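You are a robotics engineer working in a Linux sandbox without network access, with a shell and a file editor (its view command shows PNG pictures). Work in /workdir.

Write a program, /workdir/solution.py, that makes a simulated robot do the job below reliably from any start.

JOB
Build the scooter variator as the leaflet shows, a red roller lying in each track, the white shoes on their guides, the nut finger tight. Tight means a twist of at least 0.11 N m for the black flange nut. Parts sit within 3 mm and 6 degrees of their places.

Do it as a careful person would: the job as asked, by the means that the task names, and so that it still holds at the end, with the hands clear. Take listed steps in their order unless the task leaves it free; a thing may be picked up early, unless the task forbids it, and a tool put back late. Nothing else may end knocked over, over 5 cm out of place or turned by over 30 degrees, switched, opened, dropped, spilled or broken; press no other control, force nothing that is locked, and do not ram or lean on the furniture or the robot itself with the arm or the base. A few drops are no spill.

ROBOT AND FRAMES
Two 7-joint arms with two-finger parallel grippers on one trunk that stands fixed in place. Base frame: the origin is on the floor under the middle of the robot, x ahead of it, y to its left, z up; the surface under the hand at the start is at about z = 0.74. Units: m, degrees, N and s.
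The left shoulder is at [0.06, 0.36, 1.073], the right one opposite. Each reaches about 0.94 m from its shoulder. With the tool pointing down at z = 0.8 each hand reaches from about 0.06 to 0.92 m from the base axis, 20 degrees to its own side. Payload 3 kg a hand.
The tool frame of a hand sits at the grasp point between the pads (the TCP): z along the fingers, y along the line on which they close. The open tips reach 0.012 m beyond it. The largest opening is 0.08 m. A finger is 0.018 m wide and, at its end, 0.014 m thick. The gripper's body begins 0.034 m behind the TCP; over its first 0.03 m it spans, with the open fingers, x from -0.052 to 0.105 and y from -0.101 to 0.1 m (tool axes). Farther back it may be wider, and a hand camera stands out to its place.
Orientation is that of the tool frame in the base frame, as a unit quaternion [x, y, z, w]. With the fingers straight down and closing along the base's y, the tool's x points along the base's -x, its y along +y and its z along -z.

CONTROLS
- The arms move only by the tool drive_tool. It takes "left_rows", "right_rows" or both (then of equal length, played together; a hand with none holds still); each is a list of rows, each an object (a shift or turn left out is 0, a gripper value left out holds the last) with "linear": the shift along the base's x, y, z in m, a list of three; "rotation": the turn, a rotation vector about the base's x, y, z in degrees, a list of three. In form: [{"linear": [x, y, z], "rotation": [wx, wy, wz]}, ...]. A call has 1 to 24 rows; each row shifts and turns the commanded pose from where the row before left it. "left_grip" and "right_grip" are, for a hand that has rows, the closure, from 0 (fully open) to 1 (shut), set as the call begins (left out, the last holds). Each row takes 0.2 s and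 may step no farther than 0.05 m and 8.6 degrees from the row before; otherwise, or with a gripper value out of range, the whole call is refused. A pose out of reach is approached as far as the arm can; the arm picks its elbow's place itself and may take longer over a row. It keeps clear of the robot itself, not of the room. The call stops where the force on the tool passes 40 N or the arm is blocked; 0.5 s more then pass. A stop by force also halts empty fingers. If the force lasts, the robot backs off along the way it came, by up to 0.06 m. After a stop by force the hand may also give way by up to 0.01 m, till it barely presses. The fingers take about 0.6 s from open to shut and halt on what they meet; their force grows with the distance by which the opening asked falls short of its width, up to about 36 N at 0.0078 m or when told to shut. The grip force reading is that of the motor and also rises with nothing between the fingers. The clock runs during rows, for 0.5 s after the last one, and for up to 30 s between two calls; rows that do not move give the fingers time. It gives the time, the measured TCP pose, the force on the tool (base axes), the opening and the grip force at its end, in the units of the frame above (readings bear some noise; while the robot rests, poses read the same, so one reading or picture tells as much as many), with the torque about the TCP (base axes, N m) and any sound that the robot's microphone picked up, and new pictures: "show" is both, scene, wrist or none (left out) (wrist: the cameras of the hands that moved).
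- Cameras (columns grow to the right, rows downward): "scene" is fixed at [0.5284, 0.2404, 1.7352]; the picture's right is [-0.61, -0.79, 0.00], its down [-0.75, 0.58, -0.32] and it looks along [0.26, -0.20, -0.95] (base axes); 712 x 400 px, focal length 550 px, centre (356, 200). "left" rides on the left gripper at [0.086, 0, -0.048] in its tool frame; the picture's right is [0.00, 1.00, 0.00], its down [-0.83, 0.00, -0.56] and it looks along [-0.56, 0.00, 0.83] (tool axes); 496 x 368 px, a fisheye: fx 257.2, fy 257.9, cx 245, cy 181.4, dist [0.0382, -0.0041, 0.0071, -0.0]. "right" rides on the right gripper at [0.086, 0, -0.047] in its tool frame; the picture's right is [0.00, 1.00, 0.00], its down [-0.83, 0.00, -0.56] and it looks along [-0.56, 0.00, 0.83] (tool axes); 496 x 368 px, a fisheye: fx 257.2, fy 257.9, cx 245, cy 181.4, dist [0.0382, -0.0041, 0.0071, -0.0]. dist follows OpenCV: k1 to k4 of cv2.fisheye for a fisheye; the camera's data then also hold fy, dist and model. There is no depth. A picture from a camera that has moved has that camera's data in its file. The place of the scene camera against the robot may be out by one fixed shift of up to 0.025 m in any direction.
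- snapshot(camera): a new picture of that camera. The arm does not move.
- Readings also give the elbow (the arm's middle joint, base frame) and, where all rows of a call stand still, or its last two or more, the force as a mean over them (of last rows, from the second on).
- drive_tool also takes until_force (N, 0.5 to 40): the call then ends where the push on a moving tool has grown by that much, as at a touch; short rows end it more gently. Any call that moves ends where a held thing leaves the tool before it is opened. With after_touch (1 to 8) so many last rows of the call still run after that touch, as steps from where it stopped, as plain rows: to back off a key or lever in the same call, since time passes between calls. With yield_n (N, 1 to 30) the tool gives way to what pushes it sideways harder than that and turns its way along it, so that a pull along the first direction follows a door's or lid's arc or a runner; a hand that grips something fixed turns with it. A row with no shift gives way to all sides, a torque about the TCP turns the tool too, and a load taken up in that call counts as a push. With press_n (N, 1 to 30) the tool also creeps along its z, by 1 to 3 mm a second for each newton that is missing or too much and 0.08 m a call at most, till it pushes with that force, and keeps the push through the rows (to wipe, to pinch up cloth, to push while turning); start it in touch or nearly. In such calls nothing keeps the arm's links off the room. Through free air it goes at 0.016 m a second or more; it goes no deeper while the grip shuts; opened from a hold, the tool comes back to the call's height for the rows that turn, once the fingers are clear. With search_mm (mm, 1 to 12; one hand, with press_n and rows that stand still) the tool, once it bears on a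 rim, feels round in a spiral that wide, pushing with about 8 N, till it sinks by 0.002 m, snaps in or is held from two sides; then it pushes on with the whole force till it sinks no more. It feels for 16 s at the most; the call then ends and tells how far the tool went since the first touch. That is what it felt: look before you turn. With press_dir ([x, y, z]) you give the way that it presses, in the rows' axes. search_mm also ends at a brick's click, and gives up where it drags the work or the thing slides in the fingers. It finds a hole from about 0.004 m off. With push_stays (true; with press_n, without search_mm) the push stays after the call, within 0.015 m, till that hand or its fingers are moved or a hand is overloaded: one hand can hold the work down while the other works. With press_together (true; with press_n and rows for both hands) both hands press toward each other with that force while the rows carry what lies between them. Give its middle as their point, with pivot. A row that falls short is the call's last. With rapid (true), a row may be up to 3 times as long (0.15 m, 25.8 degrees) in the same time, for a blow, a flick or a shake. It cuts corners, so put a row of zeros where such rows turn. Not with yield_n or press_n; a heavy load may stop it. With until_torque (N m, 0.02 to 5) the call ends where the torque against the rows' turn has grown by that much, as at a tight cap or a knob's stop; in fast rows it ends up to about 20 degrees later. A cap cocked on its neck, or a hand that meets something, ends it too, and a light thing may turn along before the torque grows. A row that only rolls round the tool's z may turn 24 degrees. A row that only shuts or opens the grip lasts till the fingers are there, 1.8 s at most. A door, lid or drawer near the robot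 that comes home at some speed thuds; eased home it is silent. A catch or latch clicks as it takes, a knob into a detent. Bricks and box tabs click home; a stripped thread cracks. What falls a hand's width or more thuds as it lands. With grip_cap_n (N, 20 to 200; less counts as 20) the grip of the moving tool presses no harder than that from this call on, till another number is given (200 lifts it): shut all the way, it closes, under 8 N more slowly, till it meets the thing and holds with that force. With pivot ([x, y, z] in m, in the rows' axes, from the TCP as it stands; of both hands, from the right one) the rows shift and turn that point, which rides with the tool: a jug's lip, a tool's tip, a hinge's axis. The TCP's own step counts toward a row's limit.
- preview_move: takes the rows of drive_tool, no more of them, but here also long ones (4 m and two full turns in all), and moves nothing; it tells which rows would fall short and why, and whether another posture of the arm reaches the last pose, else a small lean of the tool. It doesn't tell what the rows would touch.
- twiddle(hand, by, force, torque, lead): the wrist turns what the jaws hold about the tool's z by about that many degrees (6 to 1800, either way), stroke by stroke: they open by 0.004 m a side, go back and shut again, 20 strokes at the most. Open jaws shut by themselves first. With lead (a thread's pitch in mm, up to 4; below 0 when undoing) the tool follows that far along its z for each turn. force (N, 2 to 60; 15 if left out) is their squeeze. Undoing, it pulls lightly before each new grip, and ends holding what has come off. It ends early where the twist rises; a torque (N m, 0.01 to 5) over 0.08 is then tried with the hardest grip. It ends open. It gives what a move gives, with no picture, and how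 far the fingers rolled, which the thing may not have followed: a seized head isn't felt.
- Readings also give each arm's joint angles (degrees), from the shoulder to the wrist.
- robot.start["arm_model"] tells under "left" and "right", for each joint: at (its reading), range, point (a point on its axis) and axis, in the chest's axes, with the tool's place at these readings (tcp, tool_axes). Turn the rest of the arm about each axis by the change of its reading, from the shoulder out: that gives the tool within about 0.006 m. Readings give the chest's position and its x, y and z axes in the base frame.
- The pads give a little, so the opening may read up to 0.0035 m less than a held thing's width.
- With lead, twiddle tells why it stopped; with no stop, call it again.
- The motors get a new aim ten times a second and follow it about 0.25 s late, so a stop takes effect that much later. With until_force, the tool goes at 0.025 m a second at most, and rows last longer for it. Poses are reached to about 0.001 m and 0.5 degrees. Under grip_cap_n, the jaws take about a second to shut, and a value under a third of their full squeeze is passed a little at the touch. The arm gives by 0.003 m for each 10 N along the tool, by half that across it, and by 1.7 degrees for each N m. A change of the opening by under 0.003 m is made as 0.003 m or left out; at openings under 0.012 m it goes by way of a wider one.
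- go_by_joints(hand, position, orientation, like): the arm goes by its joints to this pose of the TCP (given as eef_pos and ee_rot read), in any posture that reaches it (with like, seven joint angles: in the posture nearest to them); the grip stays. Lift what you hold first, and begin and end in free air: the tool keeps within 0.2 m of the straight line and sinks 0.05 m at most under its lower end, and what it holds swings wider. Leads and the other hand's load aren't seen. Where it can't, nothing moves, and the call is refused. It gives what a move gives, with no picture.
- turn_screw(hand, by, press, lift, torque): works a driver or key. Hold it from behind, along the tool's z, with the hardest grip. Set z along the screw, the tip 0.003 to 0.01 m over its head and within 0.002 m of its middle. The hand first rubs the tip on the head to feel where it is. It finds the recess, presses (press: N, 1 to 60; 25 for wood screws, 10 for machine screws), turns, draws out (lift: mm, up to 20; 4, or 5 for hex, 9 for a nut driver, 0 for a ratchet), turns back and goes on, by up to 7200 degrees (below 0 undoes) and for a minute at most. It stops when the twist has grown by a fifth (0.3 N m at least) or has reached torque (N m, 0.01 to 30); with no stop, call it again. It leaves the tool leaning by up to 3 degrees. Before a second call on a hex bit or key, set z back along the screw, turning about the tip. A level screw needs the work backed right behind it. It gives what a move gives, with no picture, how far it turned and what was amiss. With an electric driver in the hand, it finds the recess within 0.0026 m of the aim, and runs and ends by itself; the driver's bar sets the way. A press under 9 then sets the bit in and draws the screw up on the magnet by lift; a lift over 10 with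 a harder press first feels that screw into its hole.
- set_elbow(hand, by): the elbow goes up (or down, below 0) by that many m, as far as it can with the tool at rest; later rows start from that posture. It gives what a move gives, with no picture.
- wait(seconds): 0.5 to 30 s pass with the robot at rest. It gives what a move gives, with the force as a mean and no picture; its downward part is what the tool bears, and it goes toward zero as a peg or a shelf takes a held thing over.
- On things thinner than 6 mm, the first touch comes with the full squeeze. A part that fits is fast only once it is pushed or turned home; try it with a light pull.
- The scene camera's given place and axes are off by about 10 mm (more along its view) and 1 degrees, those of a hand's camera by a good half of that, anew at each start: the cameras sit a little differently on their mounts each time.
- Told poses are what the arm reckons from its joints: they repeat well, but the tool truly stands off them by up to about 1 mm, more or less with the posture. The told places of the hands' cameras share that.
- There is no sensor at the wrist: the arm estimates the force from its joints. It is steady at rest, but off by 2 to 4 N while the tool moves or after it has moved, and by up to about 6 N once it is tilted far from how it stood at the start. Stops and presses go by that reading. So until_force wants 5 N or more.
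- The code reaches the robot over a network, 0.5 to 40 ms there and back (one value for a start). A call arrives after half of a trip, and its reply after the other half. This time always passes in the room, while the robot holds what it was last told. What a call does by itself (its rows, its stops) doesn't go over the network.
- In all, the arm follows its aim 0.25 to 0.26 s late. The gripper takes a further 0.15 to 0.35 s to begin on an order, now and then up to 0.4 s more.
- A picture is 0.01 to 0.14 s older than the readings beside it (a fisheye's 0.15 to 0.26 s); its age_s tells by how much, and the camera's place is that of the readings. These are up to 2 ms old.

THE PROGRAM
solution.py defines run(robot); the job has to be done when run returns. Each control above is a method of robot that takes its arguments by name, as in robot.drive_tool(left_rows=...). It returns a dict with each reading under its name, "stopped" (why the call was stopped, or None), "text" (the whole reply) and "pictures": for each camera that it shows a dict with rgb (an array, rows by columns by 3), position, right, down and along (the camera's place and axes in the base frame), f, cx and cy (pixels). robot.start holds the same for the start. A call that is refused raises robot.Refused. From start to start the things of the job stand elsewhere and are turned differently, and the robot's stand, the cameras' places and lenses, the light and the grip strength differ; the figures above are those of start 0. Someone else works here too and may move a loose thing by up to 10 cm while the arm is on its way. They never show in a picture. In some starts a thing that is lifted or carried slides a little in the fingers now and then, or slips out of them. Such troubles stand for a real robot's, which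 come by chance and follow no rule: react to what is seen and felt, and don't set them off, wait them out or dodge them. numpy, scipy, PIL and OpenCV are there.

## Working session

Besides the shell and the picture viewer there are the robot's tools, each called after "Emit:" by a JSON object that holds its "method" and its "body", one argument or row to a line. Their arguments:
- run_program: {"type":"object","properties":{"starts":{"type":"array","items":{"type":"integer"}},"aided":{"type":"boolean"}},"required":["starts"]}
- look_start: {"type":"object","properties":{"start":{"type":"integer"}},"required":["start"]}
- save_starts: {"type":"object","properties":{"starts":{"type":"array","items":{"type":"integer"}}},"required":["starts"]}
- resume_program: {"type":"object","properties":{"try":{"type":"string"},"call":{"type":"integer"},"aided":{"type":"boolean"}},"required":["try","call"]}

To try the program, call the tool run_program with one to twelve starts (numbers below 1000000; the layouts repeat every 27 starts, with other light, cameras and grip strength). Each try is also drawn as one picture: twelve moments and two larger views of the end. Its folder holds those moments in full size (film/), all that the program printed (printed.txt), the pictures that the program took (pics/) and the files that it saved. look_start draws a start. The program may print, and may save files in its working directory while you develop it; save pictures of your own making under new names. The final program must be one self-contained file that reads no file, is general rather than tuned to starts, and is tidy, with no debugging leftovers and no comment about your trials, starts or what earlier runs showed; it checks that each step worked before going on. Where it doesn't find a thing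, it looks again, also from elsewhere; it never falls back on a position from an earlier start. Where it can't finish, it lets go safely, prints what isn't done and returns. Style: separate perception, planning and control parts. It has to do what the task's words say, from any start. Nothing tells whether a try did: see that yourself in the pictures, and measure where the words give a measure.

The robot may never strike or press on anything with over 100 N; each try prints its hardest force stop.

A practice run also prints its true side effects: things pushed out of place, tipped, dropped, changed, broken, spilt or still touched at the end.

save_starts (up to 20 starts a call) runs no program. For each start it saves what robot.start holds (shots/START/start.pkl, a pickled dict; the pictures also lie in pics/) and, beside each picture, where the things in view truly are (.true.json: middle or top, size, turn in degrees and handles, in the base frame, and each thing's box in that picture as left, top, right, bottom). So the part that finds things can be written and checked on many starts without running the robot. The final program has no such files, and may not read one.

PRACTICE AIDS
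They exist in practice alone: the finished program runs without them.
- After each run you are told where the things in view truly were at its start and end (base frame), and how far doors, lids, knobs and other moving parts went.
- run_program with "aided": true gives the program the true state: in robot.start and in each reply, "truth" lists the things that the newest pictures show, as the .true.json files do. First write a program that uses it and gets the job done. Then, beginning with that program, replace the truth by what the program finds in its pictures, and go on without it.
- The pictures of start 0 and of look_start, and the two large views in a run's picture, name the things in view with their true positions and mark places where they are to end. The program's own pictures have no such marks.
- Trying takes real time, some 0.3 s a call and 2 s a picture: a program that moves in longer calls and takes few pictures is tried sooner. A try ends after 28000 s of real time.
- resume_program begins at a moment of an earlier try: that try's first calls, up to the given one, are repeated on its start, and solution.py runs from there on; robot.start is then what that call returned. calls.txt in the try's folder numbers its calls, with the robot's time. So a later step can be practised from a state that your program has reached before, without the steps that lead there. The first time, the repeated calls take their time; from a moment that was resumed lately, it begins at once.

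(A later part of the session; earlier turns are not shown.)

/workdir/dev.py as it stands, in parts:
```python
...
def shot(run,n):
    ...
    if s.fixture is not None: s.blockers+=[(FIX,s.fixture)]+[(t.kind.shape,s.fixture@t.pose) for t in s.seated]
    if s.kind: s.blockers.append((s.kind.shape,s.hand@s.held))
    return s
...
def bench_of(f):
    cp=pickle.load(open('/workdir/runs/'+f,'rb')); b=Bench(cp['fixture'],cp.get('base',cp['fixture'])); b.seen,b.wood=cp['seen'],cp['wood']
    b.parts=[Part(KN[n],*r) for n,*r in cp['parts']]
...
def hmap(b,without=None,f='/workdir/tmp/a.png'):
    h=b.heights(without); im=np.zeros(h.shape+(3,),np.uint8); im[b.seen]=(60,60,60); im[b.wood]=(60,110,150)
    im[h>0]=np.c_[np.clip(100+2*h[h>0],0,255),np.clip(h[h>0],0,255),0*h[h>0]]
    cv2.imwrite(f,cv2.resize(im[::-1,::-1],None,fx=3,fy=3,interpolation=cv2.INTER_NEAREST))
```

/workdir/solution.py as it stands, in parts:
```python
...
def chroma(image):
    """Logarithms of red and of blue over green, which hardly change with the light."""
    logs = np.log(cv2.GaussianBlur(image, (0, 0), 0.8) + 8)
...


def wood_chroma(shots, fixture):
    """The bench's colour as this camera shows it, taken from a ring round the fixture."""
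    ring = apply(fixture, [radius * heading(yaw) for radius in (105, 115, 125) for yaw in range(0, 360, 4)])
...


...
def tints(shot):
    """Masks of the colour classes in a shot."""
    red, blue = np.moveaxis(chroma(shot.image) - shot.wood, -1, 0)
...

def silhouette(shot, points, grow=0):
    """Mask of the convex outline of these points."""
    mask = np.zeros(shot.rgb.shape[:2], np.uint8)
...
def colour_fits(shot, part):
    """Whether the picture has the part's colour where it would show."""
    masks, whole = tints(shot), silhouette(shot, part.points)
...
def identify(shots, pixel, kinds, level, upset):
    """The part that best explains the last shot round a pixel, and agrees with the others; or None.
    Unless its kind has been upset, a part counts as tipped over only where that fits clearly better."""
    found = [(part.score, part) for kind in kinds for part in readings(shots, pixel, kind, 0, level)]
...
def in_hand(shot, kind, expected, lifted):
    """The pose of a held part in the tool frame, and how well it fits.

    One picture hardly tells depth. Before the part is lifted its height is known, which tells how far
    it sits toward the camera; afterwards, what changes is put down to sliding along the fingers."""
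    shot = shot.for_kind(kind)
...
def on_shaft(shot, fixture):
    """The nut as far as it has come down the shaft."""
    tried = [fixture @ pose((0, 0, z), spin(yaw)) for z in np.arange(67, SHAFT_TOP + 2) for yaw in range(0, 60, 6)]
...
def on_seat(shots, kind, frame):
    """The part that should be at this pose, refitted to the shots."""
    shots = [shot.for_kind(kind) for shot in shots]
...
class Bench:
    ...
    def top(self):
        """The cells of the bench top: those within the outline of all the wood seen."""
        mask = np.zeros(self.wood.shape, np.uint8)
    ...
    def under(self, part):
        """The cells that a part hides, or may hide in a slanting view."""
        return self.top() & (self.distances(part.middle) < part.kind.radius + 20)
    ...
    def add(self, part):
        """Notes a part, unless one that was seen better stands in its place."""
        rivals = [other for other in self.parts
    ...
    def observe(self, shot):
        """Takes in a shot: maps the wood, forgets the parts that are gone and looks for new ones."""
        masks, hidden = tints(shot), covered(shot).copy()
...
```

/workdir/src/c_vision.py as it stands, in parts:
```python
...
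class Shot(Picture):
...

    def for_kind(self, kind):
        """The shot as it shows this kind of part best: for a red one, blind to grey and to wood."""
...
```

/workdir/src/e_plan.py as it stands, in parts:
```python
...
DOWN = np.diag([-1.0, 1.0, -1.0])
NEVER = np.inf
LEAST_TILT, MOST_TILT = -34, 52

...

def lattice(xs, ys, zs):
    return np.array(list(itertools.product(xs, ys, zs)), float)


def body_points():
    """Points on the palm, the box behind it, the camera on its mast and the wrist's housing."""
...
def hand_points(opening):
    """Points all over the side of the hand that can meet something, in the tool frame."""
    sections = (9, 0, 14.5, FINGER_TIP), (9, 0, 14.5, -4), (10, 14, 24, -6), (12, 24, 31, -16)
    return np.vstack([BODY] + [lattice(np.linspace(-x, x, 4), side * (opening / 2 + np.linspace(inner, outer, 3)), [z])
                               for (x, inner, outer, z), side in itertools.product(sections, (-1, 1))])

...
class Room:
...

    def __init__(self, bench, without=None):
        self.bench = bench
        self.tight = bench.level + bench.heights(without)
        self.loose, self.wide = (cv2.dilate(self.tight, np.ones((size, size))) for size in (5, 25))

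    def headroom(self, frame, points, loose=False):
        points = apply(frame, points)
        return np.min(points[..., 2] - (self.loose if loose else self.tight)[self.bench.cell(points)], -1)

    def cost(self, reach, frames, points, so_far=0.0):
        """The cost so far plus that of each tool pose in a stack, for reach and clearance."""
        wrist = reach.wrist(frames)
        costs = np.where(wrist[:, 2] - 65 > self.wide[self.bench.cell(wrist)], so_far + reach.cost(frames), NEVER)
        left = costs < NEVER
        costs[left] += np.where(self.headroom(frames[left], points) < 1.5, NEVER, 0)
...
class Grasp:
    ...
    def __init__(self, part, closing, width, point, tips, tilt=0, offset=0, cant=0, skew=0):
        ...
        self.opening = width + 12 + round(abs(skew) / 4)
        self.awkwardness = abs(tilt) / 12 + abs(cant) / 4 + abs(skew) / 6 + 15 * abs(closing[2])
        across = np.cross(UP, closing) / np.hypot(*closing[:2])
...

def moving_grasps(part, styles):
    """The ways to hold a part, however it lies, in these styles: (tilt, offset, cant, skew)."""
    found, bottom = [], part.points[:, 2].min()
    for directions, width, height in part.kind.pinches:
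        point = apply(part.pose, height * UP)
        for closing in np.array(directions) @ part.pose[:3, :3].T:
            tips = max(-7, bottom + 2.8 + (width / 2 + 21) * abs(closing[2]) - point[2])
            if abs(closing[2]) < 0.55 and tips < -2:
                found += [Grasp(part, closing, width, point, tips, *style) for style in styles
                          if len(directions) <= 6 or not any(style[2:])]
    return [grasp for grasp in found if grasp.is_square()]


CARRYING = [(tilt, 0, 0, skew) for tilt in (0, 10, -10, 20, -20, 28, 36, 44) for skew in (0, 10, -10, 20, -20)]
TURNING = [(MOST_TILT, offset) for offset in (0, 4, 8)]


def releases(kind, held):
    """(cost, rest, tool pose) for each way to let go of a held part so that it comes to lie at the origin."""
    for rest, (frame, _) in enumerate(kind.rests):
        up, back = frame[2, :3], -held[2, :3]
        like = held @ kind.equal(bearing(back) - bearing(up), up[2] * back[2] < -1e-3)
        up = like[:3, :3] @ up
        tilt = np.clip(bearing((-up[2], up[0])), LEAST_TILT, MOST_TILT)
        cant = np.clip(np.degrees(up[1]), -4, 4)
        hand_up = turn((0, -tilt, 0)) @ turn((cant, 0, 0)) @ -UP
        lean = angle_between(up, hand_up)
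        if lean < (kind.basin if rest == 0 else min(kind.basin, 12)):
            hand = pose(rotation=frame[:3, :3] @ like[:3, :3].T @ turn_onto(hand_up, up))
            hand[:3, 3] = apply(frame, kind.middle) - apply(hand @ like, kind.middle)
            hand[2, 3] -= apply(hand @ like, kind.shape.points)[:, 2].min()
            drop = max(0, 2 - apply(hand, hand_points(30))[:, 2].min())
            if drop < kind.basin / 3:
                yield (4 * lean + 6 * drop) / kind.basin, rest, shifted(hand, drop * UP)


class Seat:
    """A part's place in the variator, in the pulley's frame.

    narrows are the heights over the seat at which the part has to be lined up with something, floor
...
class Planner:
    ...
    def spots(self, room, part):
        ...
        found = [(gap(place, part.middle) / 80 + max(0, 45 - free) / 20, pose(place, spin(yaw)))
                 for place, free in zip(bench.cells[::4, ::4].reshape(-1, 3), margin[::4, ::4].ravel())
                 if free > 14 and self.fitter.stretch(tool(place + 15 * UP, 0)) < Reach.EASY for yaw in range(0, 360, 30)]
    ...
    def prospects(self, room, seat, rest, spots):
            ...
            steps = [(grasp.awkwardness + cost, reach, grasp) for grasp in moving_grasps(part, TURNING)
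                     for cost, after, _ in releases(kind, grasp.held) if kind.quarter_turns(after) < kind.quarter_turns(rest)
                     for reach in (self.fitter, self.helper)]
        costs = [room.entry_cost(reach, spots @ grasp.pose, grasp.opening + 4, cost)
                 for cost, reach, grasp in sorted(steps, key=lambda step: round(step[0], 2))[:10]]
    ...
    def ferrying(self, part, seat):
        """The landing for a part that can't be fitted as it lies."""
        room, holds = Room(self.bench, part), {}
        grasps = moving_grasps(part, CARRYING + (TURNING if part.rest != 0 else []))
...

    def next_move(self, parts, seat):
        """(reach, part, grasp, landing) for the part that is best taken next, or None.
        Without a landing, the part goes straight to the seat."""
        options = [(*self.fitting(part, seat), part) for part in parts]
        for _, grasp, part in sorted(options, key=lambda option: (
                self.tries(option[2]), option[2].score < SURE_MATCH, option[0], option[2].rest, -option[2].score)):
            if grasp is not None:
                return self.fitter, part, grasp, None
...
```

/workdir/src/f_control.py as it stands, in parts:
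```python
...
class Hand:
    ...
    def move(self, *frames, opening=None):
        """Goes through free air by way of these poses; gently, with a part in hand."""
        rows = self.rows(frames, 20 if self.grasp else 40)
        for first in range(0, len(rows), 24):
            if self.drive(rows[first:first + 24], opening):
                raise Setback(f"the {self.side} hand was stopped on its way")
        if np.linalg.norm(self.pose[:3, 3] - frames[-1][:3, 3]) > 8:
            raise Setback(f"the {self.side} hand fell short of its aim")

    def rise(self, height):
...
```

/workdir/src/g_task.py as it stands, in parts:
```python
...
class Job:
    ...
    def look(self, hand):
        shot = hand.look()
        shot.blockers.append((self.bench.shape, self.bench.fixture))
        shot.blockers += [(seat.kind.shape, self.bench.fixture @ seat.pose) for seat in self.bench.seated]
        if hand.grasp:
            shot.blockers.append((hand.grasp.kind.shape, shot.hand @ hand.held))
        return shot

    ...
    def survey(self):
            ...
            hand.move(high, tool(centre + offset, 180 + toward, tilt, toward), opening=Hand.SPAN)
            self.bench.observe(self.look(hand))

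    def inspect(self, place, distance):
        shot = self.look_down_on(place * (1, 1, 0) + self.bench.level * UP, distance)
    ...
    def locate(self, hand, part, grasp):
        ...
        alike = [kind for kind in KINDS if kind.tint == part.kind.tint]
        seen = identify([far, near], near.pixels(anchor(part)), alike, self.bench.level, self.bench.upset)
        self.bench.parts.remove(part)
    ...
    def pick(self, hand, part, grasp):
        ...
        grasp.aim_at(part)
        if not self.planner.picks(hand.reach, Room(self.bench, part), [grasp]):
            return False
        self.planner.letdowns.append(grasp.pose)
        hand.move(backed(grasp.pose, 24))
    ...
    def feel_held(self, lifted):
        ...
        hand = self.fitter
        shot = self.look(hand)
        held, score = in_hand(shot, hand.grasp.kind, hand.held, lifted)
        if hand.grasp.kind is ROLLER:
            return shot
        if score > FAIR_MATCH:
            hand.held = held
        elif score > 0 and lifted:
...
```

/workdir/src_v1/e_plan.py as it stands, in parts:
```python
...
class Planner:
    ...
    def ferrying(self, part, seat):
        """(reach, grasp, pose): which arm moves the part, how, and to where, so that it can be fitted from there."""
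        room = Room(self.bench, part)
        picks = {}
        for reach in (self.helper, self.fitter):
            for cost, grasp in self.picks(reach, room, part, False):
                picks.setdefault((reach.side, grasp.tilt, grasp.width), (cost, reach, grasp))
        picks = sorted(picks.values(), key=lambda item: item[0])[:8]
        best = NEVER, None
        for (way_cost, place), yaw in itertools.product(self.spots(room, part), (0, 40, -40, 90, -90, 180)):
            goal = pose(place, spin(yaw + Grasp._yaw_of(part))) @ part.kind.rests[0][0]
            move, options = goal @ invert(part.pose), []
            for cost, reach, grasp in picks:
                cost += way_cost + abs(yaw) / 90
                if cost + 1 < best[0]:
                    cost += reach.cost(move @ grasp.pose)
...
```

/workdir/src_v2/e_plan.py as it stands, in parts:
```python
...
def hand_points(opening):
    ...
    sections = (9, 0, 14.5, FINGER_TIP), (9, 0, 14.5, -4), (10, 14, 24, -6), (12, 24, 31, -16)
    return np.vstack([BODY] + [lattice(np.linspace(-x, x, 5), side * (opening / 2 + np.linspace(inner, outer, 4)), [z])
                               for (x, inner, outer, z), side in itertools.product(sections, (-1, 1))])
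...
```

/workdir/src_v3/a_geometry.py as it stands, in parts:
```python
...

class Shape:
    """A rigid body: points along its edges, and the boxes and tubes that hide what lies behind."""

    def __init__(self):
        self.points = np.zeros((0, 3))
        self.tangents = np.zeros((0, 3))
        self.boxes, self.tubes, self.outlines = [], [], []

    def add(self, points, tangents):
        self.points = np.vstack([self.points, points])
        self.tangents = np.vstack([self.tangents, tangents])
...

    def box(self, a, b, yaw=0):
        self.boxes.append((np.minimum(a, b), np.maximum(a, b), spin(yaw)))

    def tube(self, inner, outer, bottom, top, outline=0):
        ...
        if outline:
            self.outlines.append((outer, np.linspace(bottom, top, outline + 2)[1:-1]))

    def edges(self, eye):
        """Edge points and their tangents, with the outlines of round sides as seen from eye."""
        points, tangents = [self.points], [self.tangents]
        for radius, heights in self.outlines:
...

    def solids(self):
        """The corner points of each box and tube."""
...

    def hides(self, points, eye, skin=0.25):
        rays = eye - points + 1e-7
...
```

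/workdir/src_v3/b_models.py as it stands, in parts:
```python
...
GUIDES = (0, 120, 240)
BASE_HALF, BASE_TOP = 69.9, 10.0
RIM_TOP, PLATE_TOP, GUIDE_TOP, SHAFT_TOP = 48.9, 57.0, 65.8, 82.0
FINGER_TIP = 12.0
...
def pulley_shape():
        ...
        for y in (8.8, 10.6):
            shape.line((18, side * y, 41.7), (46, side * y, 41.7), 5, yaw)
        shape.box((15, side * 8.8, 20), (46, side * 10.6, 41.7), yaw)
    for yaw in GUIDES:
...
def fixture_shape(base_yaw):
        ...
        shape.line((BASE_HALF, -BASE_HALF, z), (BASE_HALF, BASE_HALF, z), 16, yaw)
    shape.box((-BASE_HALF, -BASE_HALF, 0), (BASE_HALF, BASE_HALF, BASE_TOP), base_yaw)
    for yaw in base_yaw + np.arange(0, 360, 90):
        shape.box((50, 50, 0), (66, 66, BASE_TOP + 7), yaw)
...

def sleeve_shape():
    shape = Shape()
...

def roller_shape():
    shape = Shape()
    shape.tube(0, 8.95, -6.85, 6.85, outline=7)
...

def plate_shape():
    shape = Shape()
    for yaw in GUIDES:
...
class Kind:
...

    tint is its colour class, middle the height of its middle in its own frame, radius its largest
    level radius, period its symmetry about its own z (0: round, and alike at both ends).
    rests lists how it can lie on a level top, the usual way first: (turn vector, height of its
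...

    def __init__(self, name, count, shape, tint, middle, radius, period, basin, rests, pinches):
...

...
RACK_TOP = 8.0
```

```bash
cd /workdir; cp -r src src_v4; python - <<'EOF'
p='src/a_geometry.py'; s=open(p).read()
s=s.replace('''    """A rigid body: points along its edges, and the boxes and tubes that hide what lies behind."""

    def __init__(self):
        self.points = np.zeros((0, 3))
        self.tangents = np.zeros((0, 3))
        self.boxes, self.tubes, self.outlines = [], [], []
''','''    """A rigid body: points along its edges, and the boxes and tubes that hide what lies behind.
    solids holds (corner points, colour class) for each of these, a wide ring in pieces."""

    def __init__(self, tint="grey"):
        self.tint = tint
        self.points = np.zeros((0, 3))
        self.tangents = np.zeros((0, 3))
        self.boxes, self.tubes, self.outlines, self.solids = [], [], [], []
''')
s=s.replace('''    def box(self, a, b, yaw=0):
        self.boxes.append((np.minimum(a, b), np.maximum(a, b), spin(yaw)))
''','''    def box(self, a, b, yaw=0, tint=None):
        self.boxes.append((np.minimum(a, b), np.maximum(a, b), spin(yaw)))
        self.solids.append((lattice(*zip(a, b)) @ spin(yaw).T, tint or self.tint))
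''')
s=s.replace('''            self.outlines.append((outer, np.linspace(bottom, top, outline + 2)[1:-1]))
''','''            self.outlines.append((outer, np.linspace(bottom, top, outline + 2)[1:-1]))
        ring = np.array([lattice((inner, outer), [0], (bottom, top)) @ spin(yaw).T for yaw in range(0, 361, 15)])
        pieces = [ring[k:k + 2] for k in range(len(ring) - 1)] if inner > 20 else [ring]
        self.solids += [(piece.reshape(-1, 3), self.tint) for piece in pieces]
''')
a=s.index('    def solids(self)'); b=s.index('    def hides')
s=s[:a]+s[b:]
s=s.replace('''class Shape:''','''def lattice(xs, ys, zs):
    return np.array(list(itertools.product(xs, ys, zs)), float)


class Shape:''')
open(p,'w').write(s)

p='src/b_models.py'; s=open(p).read()
s=s.replace('''BASE_HALF, BASE_TOP = 69.9, 10.0
RIM_TOP, PLATE_TOP, GUIDE_TOP, SHAFT_TOP = 48.9, 57.0, 65.8, 82.0''','''BASE_HALF, BASE_TOP, RACK_TOP = 69.9, 10.0, 8.0
WALL_TOP, RIM_TOP, PLATE_TOP, GUIDE_TOP, SHAFT_TOP = 41.7, 48.9, 57.0, 65.8, 82.0''')
s=s.replace("(18, side * y, 41.7), (46, side * y, 41.7)","(18, side * y, WALL_TOP), (46, side * y, WALL_TOP)").replace("(46, side * 10.6, 41.7)","(46, side * 10.6, WALL_TOP)")
s=s.replace('''    shape.box((-BASE_HALF, -BASE_HALF, 0), (BASE_HALF, BASE_HALF, BASE_TOP), base_yaw)
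''','''    shape.box((-BASE_HALF, -BASE_HALF, 0), (BASE_HALF, BASE_HALF, BASE_TOP), base_yaw, "blue")
''')
s=s.replace('''def sleeve_shape():''','''def rack_shape():
    """A wooden strip, bolted down at both ends, with ridges between which the rollers lie."""
    shape = Shape("wood")
    shape.box((-88, -14, 0), (88, 14, RACK_TOP))
    for yaw in (0, 180):
        shape.line((-88, 14, RACK_TOP), (88, 14, RACK_TOP), 30, yaw)
        shape.line((88, -14, RACK_TOP), (88, 14, RACK_TOP), 12, yaw)
        shape.box((74, -6, 0), (86, 6, RACK_TOP + 5), yaw, "grey")
        for x in (9.5, 40.5, 59.5):
            shape.box((x - 1.5, -14, 0), (x + 1.5, 14, RACK_TOP + 3.5), yaw)
            for edge in (x - 1.5, x + 1.5):
                shape.line((edge, -14, RACK_TOP + 3.5), (edge, 14, RACK_TOP + 3.5), 4, yaw)
    return shape


def sleeve_shape():''')
s=s.replace('''def roller_shape():
    shape = Shape()''','''def roller_shape():
    shape = Shape("red")''').replace('''def plate_shape():
    shape = Shape()''','''def plate_shape():
    shape = Shape("gold")''').replace('''in the tool frame."""
    shape = Shape()
    for side in (-1, 1):
        for x, inner''','''in the tool frame."""
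    shape = Shape("hand")
    for side in (-1, 1):
        for x, inner''')
s=s.replace('''    tint is its colour class, middle the height of its middle in its own frame, radius its largest
    level radius, period its symmetry about its own z (0: round, and alike at both ends).''','''    middle is the height of its middle in its own frame, radius its largest level radius,
    period its symmetry about its own z (0: round, and alike at both ends).''')
s=s.replace('''    def __init__(self, name, count, shape, tint, middle, radius, period, basin, rests, pinches):
        self.name, self.count, self.shape, self.tint = name, count, shape, tint''','''    def __init__(self, name, shape, middle, radius, period, basin, rests, pinches):
        self.name, self.shape, self.tint = name, shape, shape.tint''')
s=s.replace('Kind("sleeve", 1, sleeve_shape(), "grey",','Kind("sleeve", sleeve_shape(),').replace('Kind("roller", 6, roller_shape(), "red",','Kind("roller", roller_shape(),')
s=s.replace('Kind("ramp plate", 1, plate_shape(), "gold",','Kind("ramp plate", plate_shape(),').replace('Kind("shoe", 3, shoe_shape(), "grey",','Kind("shoe", shoe_shape(),').replace('Kind("nut", 1, nut_shape(), "grey",','Kind("nut", nut_shape(),')
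s=s.replace("BASE, PULLEY = base_shape(), pulley_shape()","BASE, PULLEY, RACK = base_shape(), pulley_shape(), rack_shape()")
s=s.replace("\nRACK_TOP = 8.0","")
open(p,'w').write(s)

p='src/e_plan.py'; s=open(p).read()
a=s.index('def lattice'); b=s.index('def body_points'); s=s[:a]+s[b:]
open(p,'w').write(s)
EOF
cat > src/d_parts.py <<'EOF'

# ======================================================================================
# Perception: loose parts
# ======================================================================================

FAIR_MATCH, SURE_MATCH, CLEAR_MATCH, PLAIN_MATCH = 0.42, 0.55, 0.62, 0.72
TINTS = ("none", "hand", "wood", "blue", "gold", "red", "grey")
LEANING = -1


def chroma(image):
    """Logarithms of red and of blue over green, which hardly change with the light."""
    logs = np.log(cv2.GaussianBlur(image, (0, 0), 0.8) + 8)
    return logs[..., [0, 2]] - logs[..., [1]]


def wood_chroma(shots, fixture):
    """The bench's colour as this camera shows it, taken from a ring round the fixture."""
    ring = apply(fixture, [radius * heading(yaw) for radius in (105, 115, 125) for yaw in range(0, 360, 4)])
    samples = []
    for shot in shots:
        columns, rows = np.rint(shot.pixels(ring[shot.sees(ring)])).astype(int).T
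        samples.append(chroma(shot.image)[rows, columns])
    samples = np.vstack(samples)
    return np.median(samples[samples[:, 0] - samples[:, 1] > 0.25], 0)


@functools.lru_cache(maxsize=4)
def tints(shot):
    """Masks of the colour classes in a shot."""
    red, blue = np.moveaxis(chroma(shot.image) - shot.wood, -1, 0)
    return {"red": red > 0.3, "gold": (red < -0.07) & (blue < 0.03), "grey": (blue > 0.16) & (red < 0.02) & (red > -0.5),
            "wood": (np.abs(red + 0.3 * blue) < 0.06) & (np.abs(blue) < 0.15)}


def silhouette(shot, points, grow=0):
    """Mask of the convex outline of these points."""
    mask = np.zeros(shot.rgb.shape[:2], np.uint8)
    hull = cv2.convexHull(np.rint(np.clip(shot.pixels(points), -2000, 2000)).astype(np.int32))
    cv2.fillConvexPoly(mask, hull, 1)
    if grow:
        cv2.polylines(mask, [hull], True, 1, 2 * grow)
    return mask > 0


def solids(bodies):
    """(corner points, colour class) of all that makes up these posed shapes, lowest first."""
    found = [(apply(frame, points), tint) for shape, frame in bodies for points, tint in shape.solids]
    return sorted(found, key=lambda solid: (solid[1] == "hand", solid[0][:, 2].max()))


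@functools.lru_cache(maxsize=4)
def foreseen(shot):
    """For each colour class, the mask of where known things show it."""
    labels = np.zeros(shot.rgb.shape[:2], int)
    for points, tint in solids(shot.blockers):
        if shot.inside(shot.pixels(points), -40).any():
            labels[silhouette(shot, points, 2)] = TINTS.index(tint)
    return {tint: labels == k for k, tint in enumerate(TINTS)}


def patches(mask):
    """(middle pixel, mask) of each patch in a mask, largest first."""
    count, labels, stats, centres = cv2.connectedComponentsWithStats(
        cv2.morphologyEx(mask.astype(np.uint8), cv2.MORPH_OPEN, np.ones((2, 2))))
    for label in sorted(range(1, count), key=lambda label: -stats[label, cv2.CC_STAT_AREA]):
        if stats[label, cv2.CC_STAT_AREA] >= 15:
            yield centres[label], labels == label


class Part:
    """A part at rest: its pose, which of its kind's rests that is (or LEANING), and how well it was seen."""

    def __init__(self, kind, frame, rest=0, score=1.0):
        self.kind, self.pose, self.rest, self.score = kind, frame, rest, score

    @property
    def middle(self):
        return apply(self.pose, self.kind.middle)

    @property
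    def points(self):
        return apply(self.pose, self.kind.shape.points)

    @property
    def anchor(self):
        """The point at which its colour shows. A standing sleeve mirrors the bench but for its top."""
        return self.middle + (21 * UP if self.kind is SLEEVE and self.rest == 0 else 0)


def showing(shot, part):
    """(rows, columns) of pixels in which a part would show, and what share of it that is."""
    rows, columns = np.nonzero(silhouette(shot, part.points))
    rows, columns = rows[::1 + len(rows) // 600], columns[::1 + len(rows) // 600]
    toward = (shot.camera[:3, 3] - part.middle) / np.linalg.norm(shot.camera[:3, 3] - part.middle)
    front = part.middle + 0.6 * np.max((part.points - part.middle) @ toward) * toward
    seen = shot.sees(shot.on_plane(np.c_[columns, rows], front, toward), part.kind.shape)
    return (rows[seen], columns[seen]), seen.sum() / max(len(seen), 40)


def colour_fits(shot, part):
    """Whether the picture has the part's colour where it would show."""
    masks, (pixels, share) = tints(shot), showing(shot, part)
    if share < 0.5:
        return False
    around = masks["wood"] & ~silhouette(shot, part.points) & foreseen(shot)["none"]
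    close = around & silhouette(shot, part.points, 12)
    if around.any():
        red, _, blue = (shot.image[pixels] / np.median(shot.image[close if close.sum() > 30 else around], 0)).T
        if part.kind is SHOE and np.percentile(blue, 90) < 1.7:
            return False
        if part.kind is NUT and np.any(np.percentile(red, (15, 85)) > (0.6, 1.15)):
            return False
    if part.kind is PLATE:
        return np.mean(~masks["wood"][pixels]) > 0.6 and np.mean(masks["gold"][pixels]) > 0.2
    return np.mean(masks[part.kind.tint][pixels]) > (0.08 if part.kind is SLEEVE else 0.3)


def stands_free(shot, part):
    """Whether bare wood shows round the part, so that it is no piece of something unknown and larger."""
    ring = silhouette(shot, part.points, 6) & ~silhouette(shot, part.points, 2) & foreseen(shot)["none"]
    return np.sum(tints(shot)["wood"] & ring) >= 0.55 * ring.sum() - 10


def agreement(shots, shape, frame, span=0):
    return np.mean([shot.match(shape, frame, span)[0] or 0.0 for shot in shots])


def settle(shots, part):
    """The part refitted to the shots, as it lies: free to slide and turn on its level, or to lean."""
    shots, shape, frame = [shot.for_kind(part.kind) for shot in shots], part.kind.shape, part.pose
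    if part.rest != LEANING:
        freedom = [4, 4, 0.2, FIXED, FIXED, 6 if part.kind.rests[part.rest][1] else FIXED]
    elif len(shots) == 1:
        freedom = [4, 4, 1, 6, 6, 6]
    else:
        freedom, ray = [4, 4, 4, 6, 6, 6], shots[-1].camera[:3, 3] - part.middle
        frame = max((shifted(frame, step * ray / ray[2]) for step in np.arange(-14, 15, 2)),
                    key=lambda frame: agreement(shots[:1], shape, frame, 1))
    frame = refine(shots, shape, frame, pose(apply(frame, part.kind.middle)), freedom)
    return Part(part.kind, frame, part.rest, agreement(shots, shape, frame))


def attitudes(kind, rest):
    """Poses of a part that lies this way on a level through the origin."""
    if rest == LEANING:
        leans = [pose(rotation=turn(angle * heading(yaw))) for angle in (12, 24, 38) for yaw in range(0, 360, 60)]
        frames = [lean @ frame for k in range(len(kind.rests)) for frame in attitudes(kind, k)[::2] for lean in leans]
        return [shifted(frame, -apply(frame, kind.shape.points)[:, 2].min() * UP) for frame in frames]
    frame, symmetry = kind.rests[rest]
    return [pose(rotation=spin(yaw)) @ frame for yaw in np.arange(0, symmetry or 1, min(12, 200 / kind.radius))]


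def readings(shots, pixel, kind, rest, level):
    """The parts of this kind, lying this way on a level, that would explain the last shot round a pixel."""
    shot, guesses = shots[-1], []
    for frame in attitudes(kind, rest):
        anchor = Part(kind, frame, rest).anchor
        guesses.append(shifted(frame, shot.on_plane(pixel, anchor + level * UP) - anchor))
    span = int(shot.sharpness(guesses[0][:3, 3]) * (20 if kind is PLATE or kind is SLEEVE and rest else 11)) + 2
    for score, frame in scan(shot.for_kind(kind), kind.shape, guesses, span, kind.middle)[:8 if rest == LEANING else 3]:
        part = settle(shots, Part(kind, frame, rest)) if score > 0.25 else None
        if part and part.score > FAIR_MATCH and colour_fits(shot, part):
            part.score -= 0.15 * (kind.tint == "grey" and not stands_free(shot, part))
            yield part


def in_hand(shot, kind, expected, lifted):
    """The pose of a held part in the tool frame, and how well it fits.

    One picture hardly tells depth. Before the part is lifted its height is known, which tells how far
    it sits toward the camera; afterwards, what changes is put down to sliding along the fingers."""
    shots = [shot.for_kind(kind)]
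    axes, start = shot.hand @ pose((0, 0, 7)), shot.hand @ expected
    score = functools.partial(agreement, shots, kind.shape)

    def best_of(slides, freedom):
        tried = [axes @ pose((x, 0, z), turn((0, swivel, 0))) @ invert(axes) @ start for x, z, swivel in slides]
        fits = [refine(shots, kind.shape, frame, axes, freedom) for frame in sorted(tried, key=score)[-3:]]
        return max(fits, key=lambda frame: score(frame) - 0.01 * np.linalg.norm(frame[:3, 3] - start[:3, 3]))

    if not lifted:
        best = best_of(lattice(np.arange(-3, 3.1, 0.5), [0], [0]), [0.8, 0.25, 0.1, 0.3, 0.5, 0.7])
    else:
        best = refine(shots, kind.shape, start, axes, [0.15, 0.25, 0.15, 0.3, 0.3, 0.7])
        if score(best) < PLAIN_MATCH:
            slid = best_of(lattice((-2, 0, 2), np.arange(-4, 10.1, 0.5), range(-24, 25, 4)), [0.3, 0.25, 2, 0.4, 3, 0.7])
            best = slid if score(slid) > score(best) + 0.1 else best
    return invert(shot.hand) @ best, score(best)


def on_shaft(shot, fixture):
    """The nut as far as it has come down the shaft."""
    tried = [fixture @ pose((0, 0, z), spin(yaw)) for z in np.arange(67, SHAFT_TOP + 2) for yaw in range(0, 60, 6)]
    frame = max(tried, key=lambda frame: agreement([shot], NUT.shape, frame, 1))
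    frame = refine([shot], NUT.shape, frame, frame, [0.2, 0.2, 1.5, FIXED, FIXED, 5])
    return Part(NUT, frame, score=agreement([shot], NUT.shape, frame))


def red_overlap(shot, part):
    """How well the red in a shot fills a roller's outline without spilling over it; None if it is hidden."""
    pixels, share = showing(shot, part)
    red, outline = tints(shot)["red"], silhouette(shot, part.points, 3)
    spill = red & silhouette(shot, part.points, 9) & ~outline & ~foreseen(shot)["red"]
    return np.mean(red[pixels]) - 4 * spill.sum() / outline.sum() if share > 0.6 else None


def on_seat(shots, kind, frame):
    """The part that should be at this pose, refitted to the shots."""
    part = Part(kind, refine([shot.for_kind(kind) for shot in shots], kind.shape, frame, pose(apply(frame, kind.middle)),
                             [0.6, 0.6, 0.6, 0.7, 0.7, 2]))
    scores = [red_overlap(shot, part) if kind is ROLLER else shot.match(kind.shape, part.pose)[0] for shot in shots]
    part.score = np.mean([score for score in scores if score is not None] or [0.0])
    return part


def rack_under(shot, pixel, level):
    """The pose of the rack on which the roller at this pixel lies, or None."""
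    spot = shot.on_plane(pixel, (level + RACK_TOP + 9) * UP) - (RACK_TOP + 9) * UP
    tried = [pose(spot + along * heading(yaw), spin(yaw)) for yaw in range(0, 180, 3) for along in range(-60, 61, 15)]
    fits = [refine([shot], RACK, frame, frame, [3, 3, FIXED, FIXED, FIXED, 2])
            for _, frame in scan(shot, RACK, tried, int(11 * shot.sharpness(spot)), RACK_TOP * UP)[:4]]
    best = max(fits, key=lambda frame: agreement([shot], RACK, frame), default=None)
    return best if fits and agreement([shot], RACK, best) > 0.3 else None


# ======================================================================================
# Perception: the bench
# ======================================================================================


class Bench:
    """What is known of the bench: the fixture, the racks, the bare wood, the loose parts and the filled
    seats. upset holds the kinds of which a part may have fallen or been knocked."""

    STEP, HALF, LEAN = 2.0, 540.0, 1.9

    def __init__(self, fixture, base):
        self.fixture, self.base, self.level = fixture, base, fixture[2, 3]
        self.shape = fixture_shape(bearing((invert(fixture) @ base)[:3, 0]))
        self.racks, self.parts, self.seated, self.upset = [], [], [], set()
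        ticks = np.arange(-self.HALF, self.HALF + self.STEP, self.STEP)
        self.cells = fixture[:3, 3] + np.stack([*np.meshgrid(ticks, ticks, indexing="ij"), np.zeros((len(ticks),) * 2)], -1)
        self.seen, self.wood = np.zeros((2, len(ticks), len(ticks)), bool)

    def cell(self, points):
        index = np.rint((np.asarray(points)[..., :2] - self.cells[0, 0, :2]) / self.STEP).astype(int)
        return tuple(np.moveaxis(np.clip(index, 0, len(self.cells) - 1), -1, 0))

    def distances(self, point):
        return np.hypot(self.cells[:, :1, 0] - point[0], self.cells[:1, :, 1] - point[1])

    def spread(self, values, by):
        """Per cell, the largest of the values within this distance."""
        size = 2 * round(by / self.STEP) + 1
        return cv2.dilate(values, cv2.getStructuringElement(cv2.MORPH_ELLIPSE if by < 16 else cv2.MORPH_RECT, (size, size)))

    def of_kind(self, kind):
        return [part for part in self.parts if part.kind is kind]

    def bodies(self):
        """(shape, pose) of all that stays in its place."""
        return ([(self.shape, self.fixture)] + [(RACK, frame) for frame in self.racks]
                + [(seat.kind.shape, self.fixture @ seat.pose) for seat in self.seated])

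    def relief(self, bodies):
        """Per cell, the height of these posed shapes over the bench."""
        heights = np.zeros(self.wood.shape, np.float32)
        for points, _ in solids(bodies):
            corners = np.rint(16 * (points[:, 1::-1] - self.cells[0, 0, 1::-1]) / self.STEP).astype(np.int32)
            cv2.fillConvexPoly(heights, cv2.convexHull(corners), points[:, 2].max() - self.level, shift=4)
        return heights

    def top(self):
        """The cells of the bench top: those within the outline of all the wood seen."""
        mask = np.zeros(self.wood.shape, np.uint8)
        if self.wood.any():
            cv2.fillConvexPoly(mask, cv2.convexHull(cv2.findNonZero(self.wood.astype(np.uint8))), 1)
        return mask > 0

    def under(self, part):
        """The cells that a part hides, or may hide in a slanting view."""
        return self.top() & (self.distances(part.middle) < part.kind.radius + 20)

    def heights(self, without=None):
        """Per cell, the height over the bench of the known things, and that of the unknown ones.
        Whatever stands behind the bare wood is taken for a leaflet that leans back."""
        known = self.relief(self.bodies() + [(part.kind.shape, part.pose) for part in self.parts if part is not without])
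        explained = (self.spread(known, 20) > 0) | (without is not None and self.under(without))
        foreign = (self.seen & self.top() & ~self.wood & ~explained).astype(np.uint8)
        foreign = cv2.morphologyEx(foreign, cv2.MORPH_OPEN, np.ones((11, 11)))
        back = np.where(self.wood | (known > 0), self.cells[..., 0], -np.inf).max(0)
        back = np.where(back > self.fixture[0, 3] + BASE_HALF, back, np.inf)
        back = sliding_window_view(np.pad(back, 2, "edge"), 5).min(-1)
        behind = self.cells[..., 0] - back
        return known, np.where(behind > 0, 8 + self.LEAN * behind, 35.0 * foreign).astype(np.float32)

    def take(self, part):
        """Notes that a part has been lifted off."""
        self.parts.remove(part)
        self.wood |= self.under(part) & (self.cells[..., 0] < part.middle[0] + part.kind.radius)

    def add(self, part):
        """Notes a part, unless one that was seen better stands in its place."""
        rivals = [other for other in self.parts
                  if gap(other.middle, part.middle) < 0.6 * (other.kind.radius + part.kind.radius)]
        if all(part.score >= other.score for other in rivals):
            self.parts = [other for other in self.parts if other not in rivals] + [part]

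    def supports(self, shot, pixel, height):
        """The levels on which something can lie that shows at this pixel, at a height over its support."""
        relief = self.relief(self.bodies())
        return [self.level + top for top in (0, RACK_TOP, BASE_TOP, WALL_TOP, RIM_TOP, PLATE_TOP) if np.any(
            abs(relief[self.distances(shot.on_plane(pixel, (self.level + top + height) * UP)) < 8] - top) < 0.5)]

    def identify(self, shots, pixel, kinds):
        """The part that best explains the last shot round a pixel, and agrees with the others; or None.
        Unless its kind has been upset, a part counts as tipped over only where that fits far better."""
        found = [(FAIR_MATCH, None)]

        def consider(kind, rest, doubt):
            for level in self.supports(shots[-1], pixel, Part(kind, attitudes(kind, max(rest, 0))[0], rest).anchor[2]):
                found.extend((part.score - doubt + 0.02 * (level > self.level), part)
                             for part in readings(shots, pixel, kind, rest, level))

        def best():
            return max(found, key=lambda item: item[0])

        for kind in kinds:
            consider(kind, 0, 0)
        for kind in kinds:
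            for rest in range(1, len(kind.rests)) if best()[0] < PLAIN_MATCH or kind in self.upset else ():
                consider(kind, rest, 0.02 if kind in self.upset else 0.2)
        for kind in kinds:
            if best()[0] < CLEAR_MATCH and kind in self.upset and shots[-1].sharpness(shots[-1].on_plane(pixel, self.level * UP)) > 1:
                consider(kind, LEANING, 0.12)
        return best()[1]

    def find_racks(self, shot):
        for pixel, _ in patches(tints(shot)["red"]):
            place = shot.on_plane(pixel, (self.level + RACK_TOP + 9) * UP)
            if self._is_on_bench(shot, place) and self.relief(self.bodies())[self.cell(place)] == 0:
                self.racks += [frame for frame in [rack_under(shot, pixel, self.level)] if frame is not None]

    def map_wood(self, shot):
        pixels = shot.pixels(self.cells)
        rays = self.cells - shot.camera[:3, 3]
        fresh = shot.inside(pixels, 3) & (-rays[..., 2] > 0.4 * np.linalg.norm(rays, axis=-1))
        columns, rows = np.rint(pixels[fresh]).astype(int).T
        bare, free = np.zeros_like(fresh), foreseen(shot)["none"] | foreseen(shot)["wood"]
        bare[fresh] = (tints(shot)["wood"] & free)[rows, columns]
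        fresh[fresh] = free[rows, columns]
        count, labels, stats, _ = cv2.connectedComponentsWithStats(
            cv2.morphologyEx(bare.astype(np.uint8), cv2.MORPH_OPEN, np.ones((6, 6))))
        self.wood |= (labels > 0) & (stats[labels, cv2.CC_STAT_AREA] > (90 / self.STEP) ** 2)
        self.seen |= fresh

    def observe(self, shot):
        """Takes in a shot: maps the wood, forgets the parts that are gone and looks for new ones."""
        self.map_wood(shot)
        hidden = foreseen(shot)["hand"].copy()
        for part in sorted(self.parts, key=lambda part: np.linalg.norm(part.middle - shot.camera[:3, 3])):
            outline = silhouette(shot, part.points)
            in_view = showing(shot, part)[1] > 0.9 and (outline & hidden).sum() < 0.1 * outline.sum()
            if in_view and shot.sharpness(part.middle) > 0.6 and not colour_fits(shot, part):
                self.parts.remove(part)
            elif part.score > CLEAR_MATCH:
                hidden |= silhouette(shot, part.points, 3)
        for tint in ("gold", "red", "grey"):
            kinds = [kind for kind in KINDS if kind.tint == tint]
            left = tints(shot)[tint] & ~hidden & ~foreseen(shot)[tint]
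            hidden |= self._search(shot, left if self.upset.intersection(kinds) else
                                   left & (foreseen(shot)["none"] | foreseen(shot)["wood"]), kinds)

    def _search(self, shot, left, kinds):
        """Notes the parts that the patches of a mask belong to; returns the mask of these parts."""
        taken = np.zeros_like(left)
        for pixel, patch in patches(left):
            place = shot.on_plane(pixel, (self.level + 10) * UP)
            area = np.sum(patch & ~taken) / shot.sharpness(place) ** 2
            likely = [kind for kind in kinds if 0.3 < area / kind.radius ** 2 < 10]
            part = self.identify([shot], pixel, likely) if likely and self._is_on_bench(shot, place) else None
            if part and self.top()[self.cell(part.middle)]:
                self.add(part)
                taken |= silhouette(shot, part.points, 3)
                if np.sum(patch & taken) >= 15:
                    taken |= self._search(shot, patch & ~taken, kinds)
        return taken

    def _is_on_bench(self, shot, place):
        """Whether a place lies amid the bare wood, and near enough for this shot to show a part there."""
        ring = self.cell(place + np.array([radius * heading(yaw) for radius in (30, 55) for yaw in range(0, 360, 20)]))
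        return (shot.sharpness(place) > 0.6 and shot.inside(shot.pixels(place), 0) and self.top()[self.cell(place)]
                and gap(place, self.fixture[:3, 3]) < self.HALF - 30 and self.wood[ring].sum() >= 0.3 * self.seen[ring].sum())
EOF
python - <<'EOF'
p='/workdir/src/e_plan.py'; s=open(p).read()
s=s.replace("lattice(np.linspace(-x, x, 4), side * (opening / 2 + np.linspace(inner, outer, 3)), [z])","lattice(np.linspace(-x, x, 5), side * (opening / 2 + np.linspace(inner, outer, 4)), [z])")
a=s.index('    def __init__(self, bench, without=None):'); b=s.index('    def cost(self, reach, frames, points')
s=s[:a]+'''    def __init__(self, bench, without=None):
        self.bench = bench
        known, unknown = bench.heights(without)
        self.maps = bench.level + np.array([np.maximum(bench.spread(known, a), bench.spread(unknown, b))
                                            for a, b in ((0, 0), (7, 0), (7, 8), (14, 8))])
        self.tight, self.wide = self.maps[0], bench.spread(self.maps[0], 48)

    def headroom(self, frame, points, loose=False):
        """The least height of the hand's points over what lies under them, or near them if loose.
        The points on the hand's body are far apart, and each stands for a wider patch."""
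        layer, points = (points[:, 2] < -30) + 2 * loose, apply(frame, points)
        return np.min(points[..., 2] - self.maps[(layer, *self.bench.cell(points))], -1)

'''+s[b:]
a=s.index('def moving_grasps'); b=s.index('def releases')
s=s[:a]+'''def moving_grasps(part, styles):
    """The ways to hold a part, however it lies, in these styles: (depth, tilt, offset, cant, skew).
    The finger tips go down by depth from its middle; on a round side they have to pass that."""
    found, heights = [], part.points[:, 2]
    for directions, width, height in part.kind.pinches:
        point, is_round = apply(part.pose, height * UP), len(directions) > 6
        for closing, (depth, *style) in itertools.product(np.array(directions) @ part.pose[:3, :3].T, styles):
            tips = max(-depth, heights.min() + 2.8 + (width / 2 + 21) * abs(closing[2]) - point[2])
            if abs(closing[2]) < 0.55 and tips < (-2 if is_round else heights.max() - 4 - point[2]):
                if not (is_round and any(style[3:])):
                    found.append(Grasp(part, closing, width, point, tips, *style))
    return [grasp for grasp in found if grasp.is_square()]


CARRYING = list(itertools.product([7], (0, 10, -10, 20, -20, 28, 36, 44), [0], [0], (0, 10, -10, 20, -20)))
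CRAMPED = list(itertools.product((7, 3, -1, -4), (0, 16, -16, 32, -32), (0, 6, -6), (0, 12, -12), (0, 16, -16)))
TURNING = [(7, MOST_TILT, offset) for offset in (0, 4, 8)]


'''+s[b:]
a=s.index('def releases'); b=s.index('class Seat')
s=s[:a]+'''def releases(kind, held):
    """(cost, rest, tool pose) for each way to let go of a held part so that it comes to lie at the origin.
    Where there is no sure way, it is the least unsure one."""
    ways = []
    for rest, (frame, _) in enumerate(kind.rests):
        up, back = frame[2, :3], -held[2, :3]
        like = held @ kind.equal(bearing(back) - bearing(up), up[2] * back[2] < -1e-3)
        up = like[:3, :3] @ up
        tilt = np.clip(bearing((-up[2], up[0])), LEAST_TILT, MOST_TILT)
        cant = np.clip(np.degrees(up[1]), -4, 4)
        hand_up = turn((0, -tilt, 0)) @ turn((cant, 0, 0)) @ -UP
        lean = angle_between(up, hand_up)
        hand = pose(rotation=frame[:3, :3] @ like[:3, :3].T @ turn_onto(hand_up, up))
        hand[:3, 3] = apply(frame, kind.middle) - apply(hand @ like, kind.middle)
        hand[2, 3] -= apply(hand @ like, kind.shape.points)[:, 2].min()
        drop = max(0, 2 - apply(hand, hand_points(30))[:, 2].min())
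        sure = lean < (kind.basin if rest == 0 else min(kind.basin, 12)) and drop < kind.basin / 3
        ways.append(((4 * lean + 6 * drop) / kind.basin + UNSURE * (not sure), rest, shifted(hand, drop * UP)))
    return [way for way in ways if way[0] < UNSURE] or [min(ways, key=lambda way: way[0])]


'''+s[b:]
s=s.replace("NEVER = np.inf\n","NEVER, UNSURE = np.inf, 60.0\n")
s=s.replace("self.awkwardness = abs(tilt) / 12 + abs(cant) / 4 + abs(skew) / 6 + 15 * abs(closing[2])","self.awkwardness = abs(tilt) / 12 + abs(cant) / 4 + abs(skew) / 6 + 15 * abs(closing[2]) + max(0, tips) / 2")
s=s.replace("zip(bench.cells[::4, ::4].reshape(-1, 3), margin[::4, ::4].ravel())","zip(bench.cells[::8, ::8].reshape(-1, 3), margin[::8, ::8].ravel())")
s=s.replace("for cost, after, _ in releases(kind, grasp.held) if kind.quarter_turns(after) < kind.quarter_turns(rest)\n","for cost, after, _ in releases(kind, grasp.held)\n                     if cost < UNSURE and kind.quarter_turns(after) < kind.quarter_turns(rest)\n")
a=s.index('        room, holds = Room(self.bench, part), {}'); b=s.index('    def next_move')
s=s[:a]+'''        room = Room(self.bench, part)
        for styles in (CARRYING + (TURNING if part.rest != 0 else []), CRAMPED):
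            grasps, holds = moving_grasps(part, styles), {}
            for reach in (self.helper, self.fitter):
                for cost, grasp in self.picks(reach, room, grasps):
                    outcome = tuple(rest for _, rest, _ in releases(part.kind, grasp.held)) if grasp.tilt == MOST_TILT else ()
                    holds.setdefault((reach.side, grasp.tilt, grasp.offset, grasp.width, outcome), (cost, reach, grasp, grasp.held))
            plan = self.landing(room, part, seat, holds.values())
            if plan is not None:
                return plan
        return None

'''+s[b:]
s=s.replace('''        options = [(*self.fitting(part, seat), part) for part in parts]
        for _, grasp, part in sorted(options, key=lambda option: (
                self.tries(option[2]), option[2].score < SURE_MATCH, option[0], option[2].rest, -option[2].score)):
''','''        def rank(option):
            cost, _, part = option
            in_the_way = gap(part.middle, self.bench.fixture[:3, 3]) < 60
            return not in_the_way, self.tries(part), part.score < SURE_MATCH, cost, part.rest != 0, -part.score

        for _, grasp, part in sorted([(*self.fitting(part, seat), part) for part in parts], key=rank):
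''')
open(p,'w').write(s)

p='/workdir/src/f_control.py'; s=open(p).read()
s=s.replace('''        rows = self.rows(frames, 20 if self.grasp else 40)
        for first in range(0, len(rows), 24):
            if self.drive(rows[first:first + 24], opening):
                raise Setback(f"the {self.side} hand was stopped on its way")
        if np.linalg.norm(self.pose[:3, 3] - frames[-1][:3, 3]) > 8:
            raise Setback(f"the {self.side} hand fell short of its aim")
''','''        for left in (frames, frames[-1:], frames[-1:]):
            rows = self.rows(left, 20 if self.grasp else 40)
            for first in range(0, len(rows), 24):
                if self.drive(rows[first:first + 24], opening):
                    raise Setback(f"the {self.side} hand was stopped on its way")
            short = np.linalg.norm(self.pose[:3, 3] - frames[-1][:3, 3])
            if short < 4:
                return
        if short > 8:
            raise Setback(f"the {self.side} hand fell short of its aim")
''')
open(p,'w').write(s)

p='/workdir/src/g_task.py'; s=open(p).read()
s=s.replace('''        shot.blockers.append((self.bench.shape, self.bench.fixture))
        shot.blockers += [(seat.kind.shape, self.bench.fixture @ seat.pose) for seat in self.bench.seated]
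''','''        shot.blockers += self.bench.bodies()
''')
s=s.replace('''            self.bench.observe(self.look(hand))

    def inspect''','''            shot = self.look(hand)
            self.bench.map_wood(shot)
            self.bench.find_racks(shot)
            self.bench.observe(shot.behind(self.bench.bodies()))

    def inspect''')
s=s.replace("seen = identify([far, near], near.pixels(anchor(part)), alike, self.bench.level, self.bench.upset)","seen = self.bench.identify([far, near], near.pixels(part.anchor), alike)")
s=s.replace('''        if not self.planner.picks(hand.reach, Room(self.bench, part), [grasp]):
            return False
''','''        if Room(self.bench, part).headroom(grasp.pose, hand_points(grasp.opening)) < -2.5:
            return False
''')
s=s.replace('''        shot = hand.look()
        shot.blockers += self.bench.bodies()
        if hand.grasp:
            shot.blockers.append((hand.grasp.kind.shape, shot.hand @ hand.held))
        return shot
''','''        shot = hand.look()
        return shot.among(self.bench.bodies() + ([(hand.grasp.kind.shape, shot.hand @ hand.held)] if hand.grasp else []))
''').replace("shot.behind(","shot.among(")
open(p,'w').write(s)

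p='/workdir/src/c_vision.py'; s=open(p).read()
s=s.replace('''    def for_kind(self, kind):''','''    def among(self, bodies):
        """The same shot, known to have these posed shapes in view besides the fingers."""
        shot = copy.copy(self)
        shot.blockers, shot._red = self.blockers[:1] + bodies, None
        return shot

    def for_kind(self, kind):''')
open(p,'w').write(s)

p='/workdir/dev.py'; s=open(p).read()
s=s.replace("    if s.kind: s.blockers.append","    s.blockers+=[(RACK,f) for f in d.get('racks') or []]\n    if s.kind: s.blockers.append")
s=s.replace("b.seen,b.wood=cp['seen'],cp['wood']","b.seen,b.wood=cp['seen'],cp['wood']; b.racks=cp['racks']; b.upset={KN[k] for k in cp['upset']}; b.seated=[Seat(KN[a],y) for a,y in cp['seated']]")
s=s.replace("h=b.heights(without);","h=np.maximum(*b.heights(without));").replace("fx=3,fy=3","fx=1.5,fy=1.5")
open(p,'w').write(s)
p='/workdir/t20.py'; s=open(p).read()
s=s.replace("        B.observe(s)\n","        B.map_wood(s); B.find_racks(s); B.observe(s.among(B.bodies()))\n")
s=s.replace("    out=[]\n","    out=['R(%.1f,%.1f,%.1f)%.2f'%(*f[:2,3],bearing(f[:3,0]),agreement(S[:1],RACK,f)) for f in B.racks]; hmap(B,f='tmp/h_%s.png'%run)\n")
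open(p,'w').write(s)
EOF
OMP_NUM_THREADS=1 python t20.py 020_start1 020_start4 022_start2 022_start6 022_start7 022_start8 022_start9 022_start10
```

```text
020_start1 9s R(755.1,331.3,90.6)0.81 R(854.7,332.0,90.2)0.71 sle:0.67/2 ram:0.66/3 rol:0.78/2 rol:0.76/2 rol:0.81/2 rol:0.71/2 rol:0.74/3 rol:0.74/3 sho:0.64/3 sho:0.66/3 sho:0.61/3 nut:0.77/3 FALSE 
020_start4 16s R(855.1,331.8,89.9)0.66 R(755.3,331.3,90.2)0.69 sle:0.70/2 ram:0.64/4 rol:0.74/1 rol:0.74/2 rol:0.76/2 rol:0.68/1 rol:0.69/2 rol:0.71/2 sho:0.60/3 sho:0.61/2 sho:0.58/2 nut:0.77/3 FALSE 
022_start2 9s R(855.4,329.1,90.1)0.72 R(756.1,329.4,89.3)0.67 sle:0.68/1 ram:0.83/4 rol:0.73/1 rol:0.74/1 rol:0.75/2 rol:0.68/2 rol:0.69/1 rol:0.68/1 sho:0.69/1 sho:0.63/1 sho:0.64/1 nut:0.77/0 FALSE 
022_start6 12s R(855.7,329.2,90.3)0.71 R(756.0,329.3,89.6)0.70 sle:0.82/2 ram:0.74/4 rol:0.74/2 rol:0.76/2 rol:0.76/2 rol:0.71/2 rol:0.71/1 rol:0.69/1 sho:0.63/2 sho:0.89/2 sho:0.67/2 nut:0.75/0 FALSE 
022_start7 9s R(855.2,329.4,90.0)0.69 R(755.5,329.3,90.0)0.71 sle:0.74/1 ram:0.75/4 rol:0.76/2 rol:0.79/2 rol:0.78/1 rol:0.70/1 rol:0.68/1 rol:0.74/2 sho:0.63/2 sho:0.69/2 sho:0.65/1 nut:0.78/0 FALSE 
022_start8 12s R(855.5,329.5,90.2)0.66 R(755.5,328.9,90.1)0.71 sle:0.67/1 ram:0.64/3 rol:0.72/2 rol:0.76/1 rol:0.74/1 rol:0.69/1 rol:0.75/1 rol:0.69/1 sho:0.63/2 sho:0.64/2 sho:0.63/2 nut:0.74/2 FALSE 
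022_start9 12s R(754.8,331.0,89.7)0.69 R(854.5,330.3,90.1)0.70 sle:0.68/1 ram:0.63/3 rol:0.73/1 rol:0.77/1 rol:0.75/1 rol:0.69/2 rol:0.71/2 rol:0.72/2 sho:0.69/3 sho:0.56/2 sho:0.65/2 nut:0.81/2 FALSE 
022_start10 12s R(854.2,330.7,90.2)0.69 R(754.5,330.3,89.9)0.70 sle:0.66/2 ram:0.74/5 rol:0.73/1 rol:0.78/0 rol:0.78/0 rol:0.70/1 rol:0.71/1 rol:0.69/1 sho:0.65/1 sho:0.59/1 sho:0.66/1 nut:0.75/1 FALSE 
```

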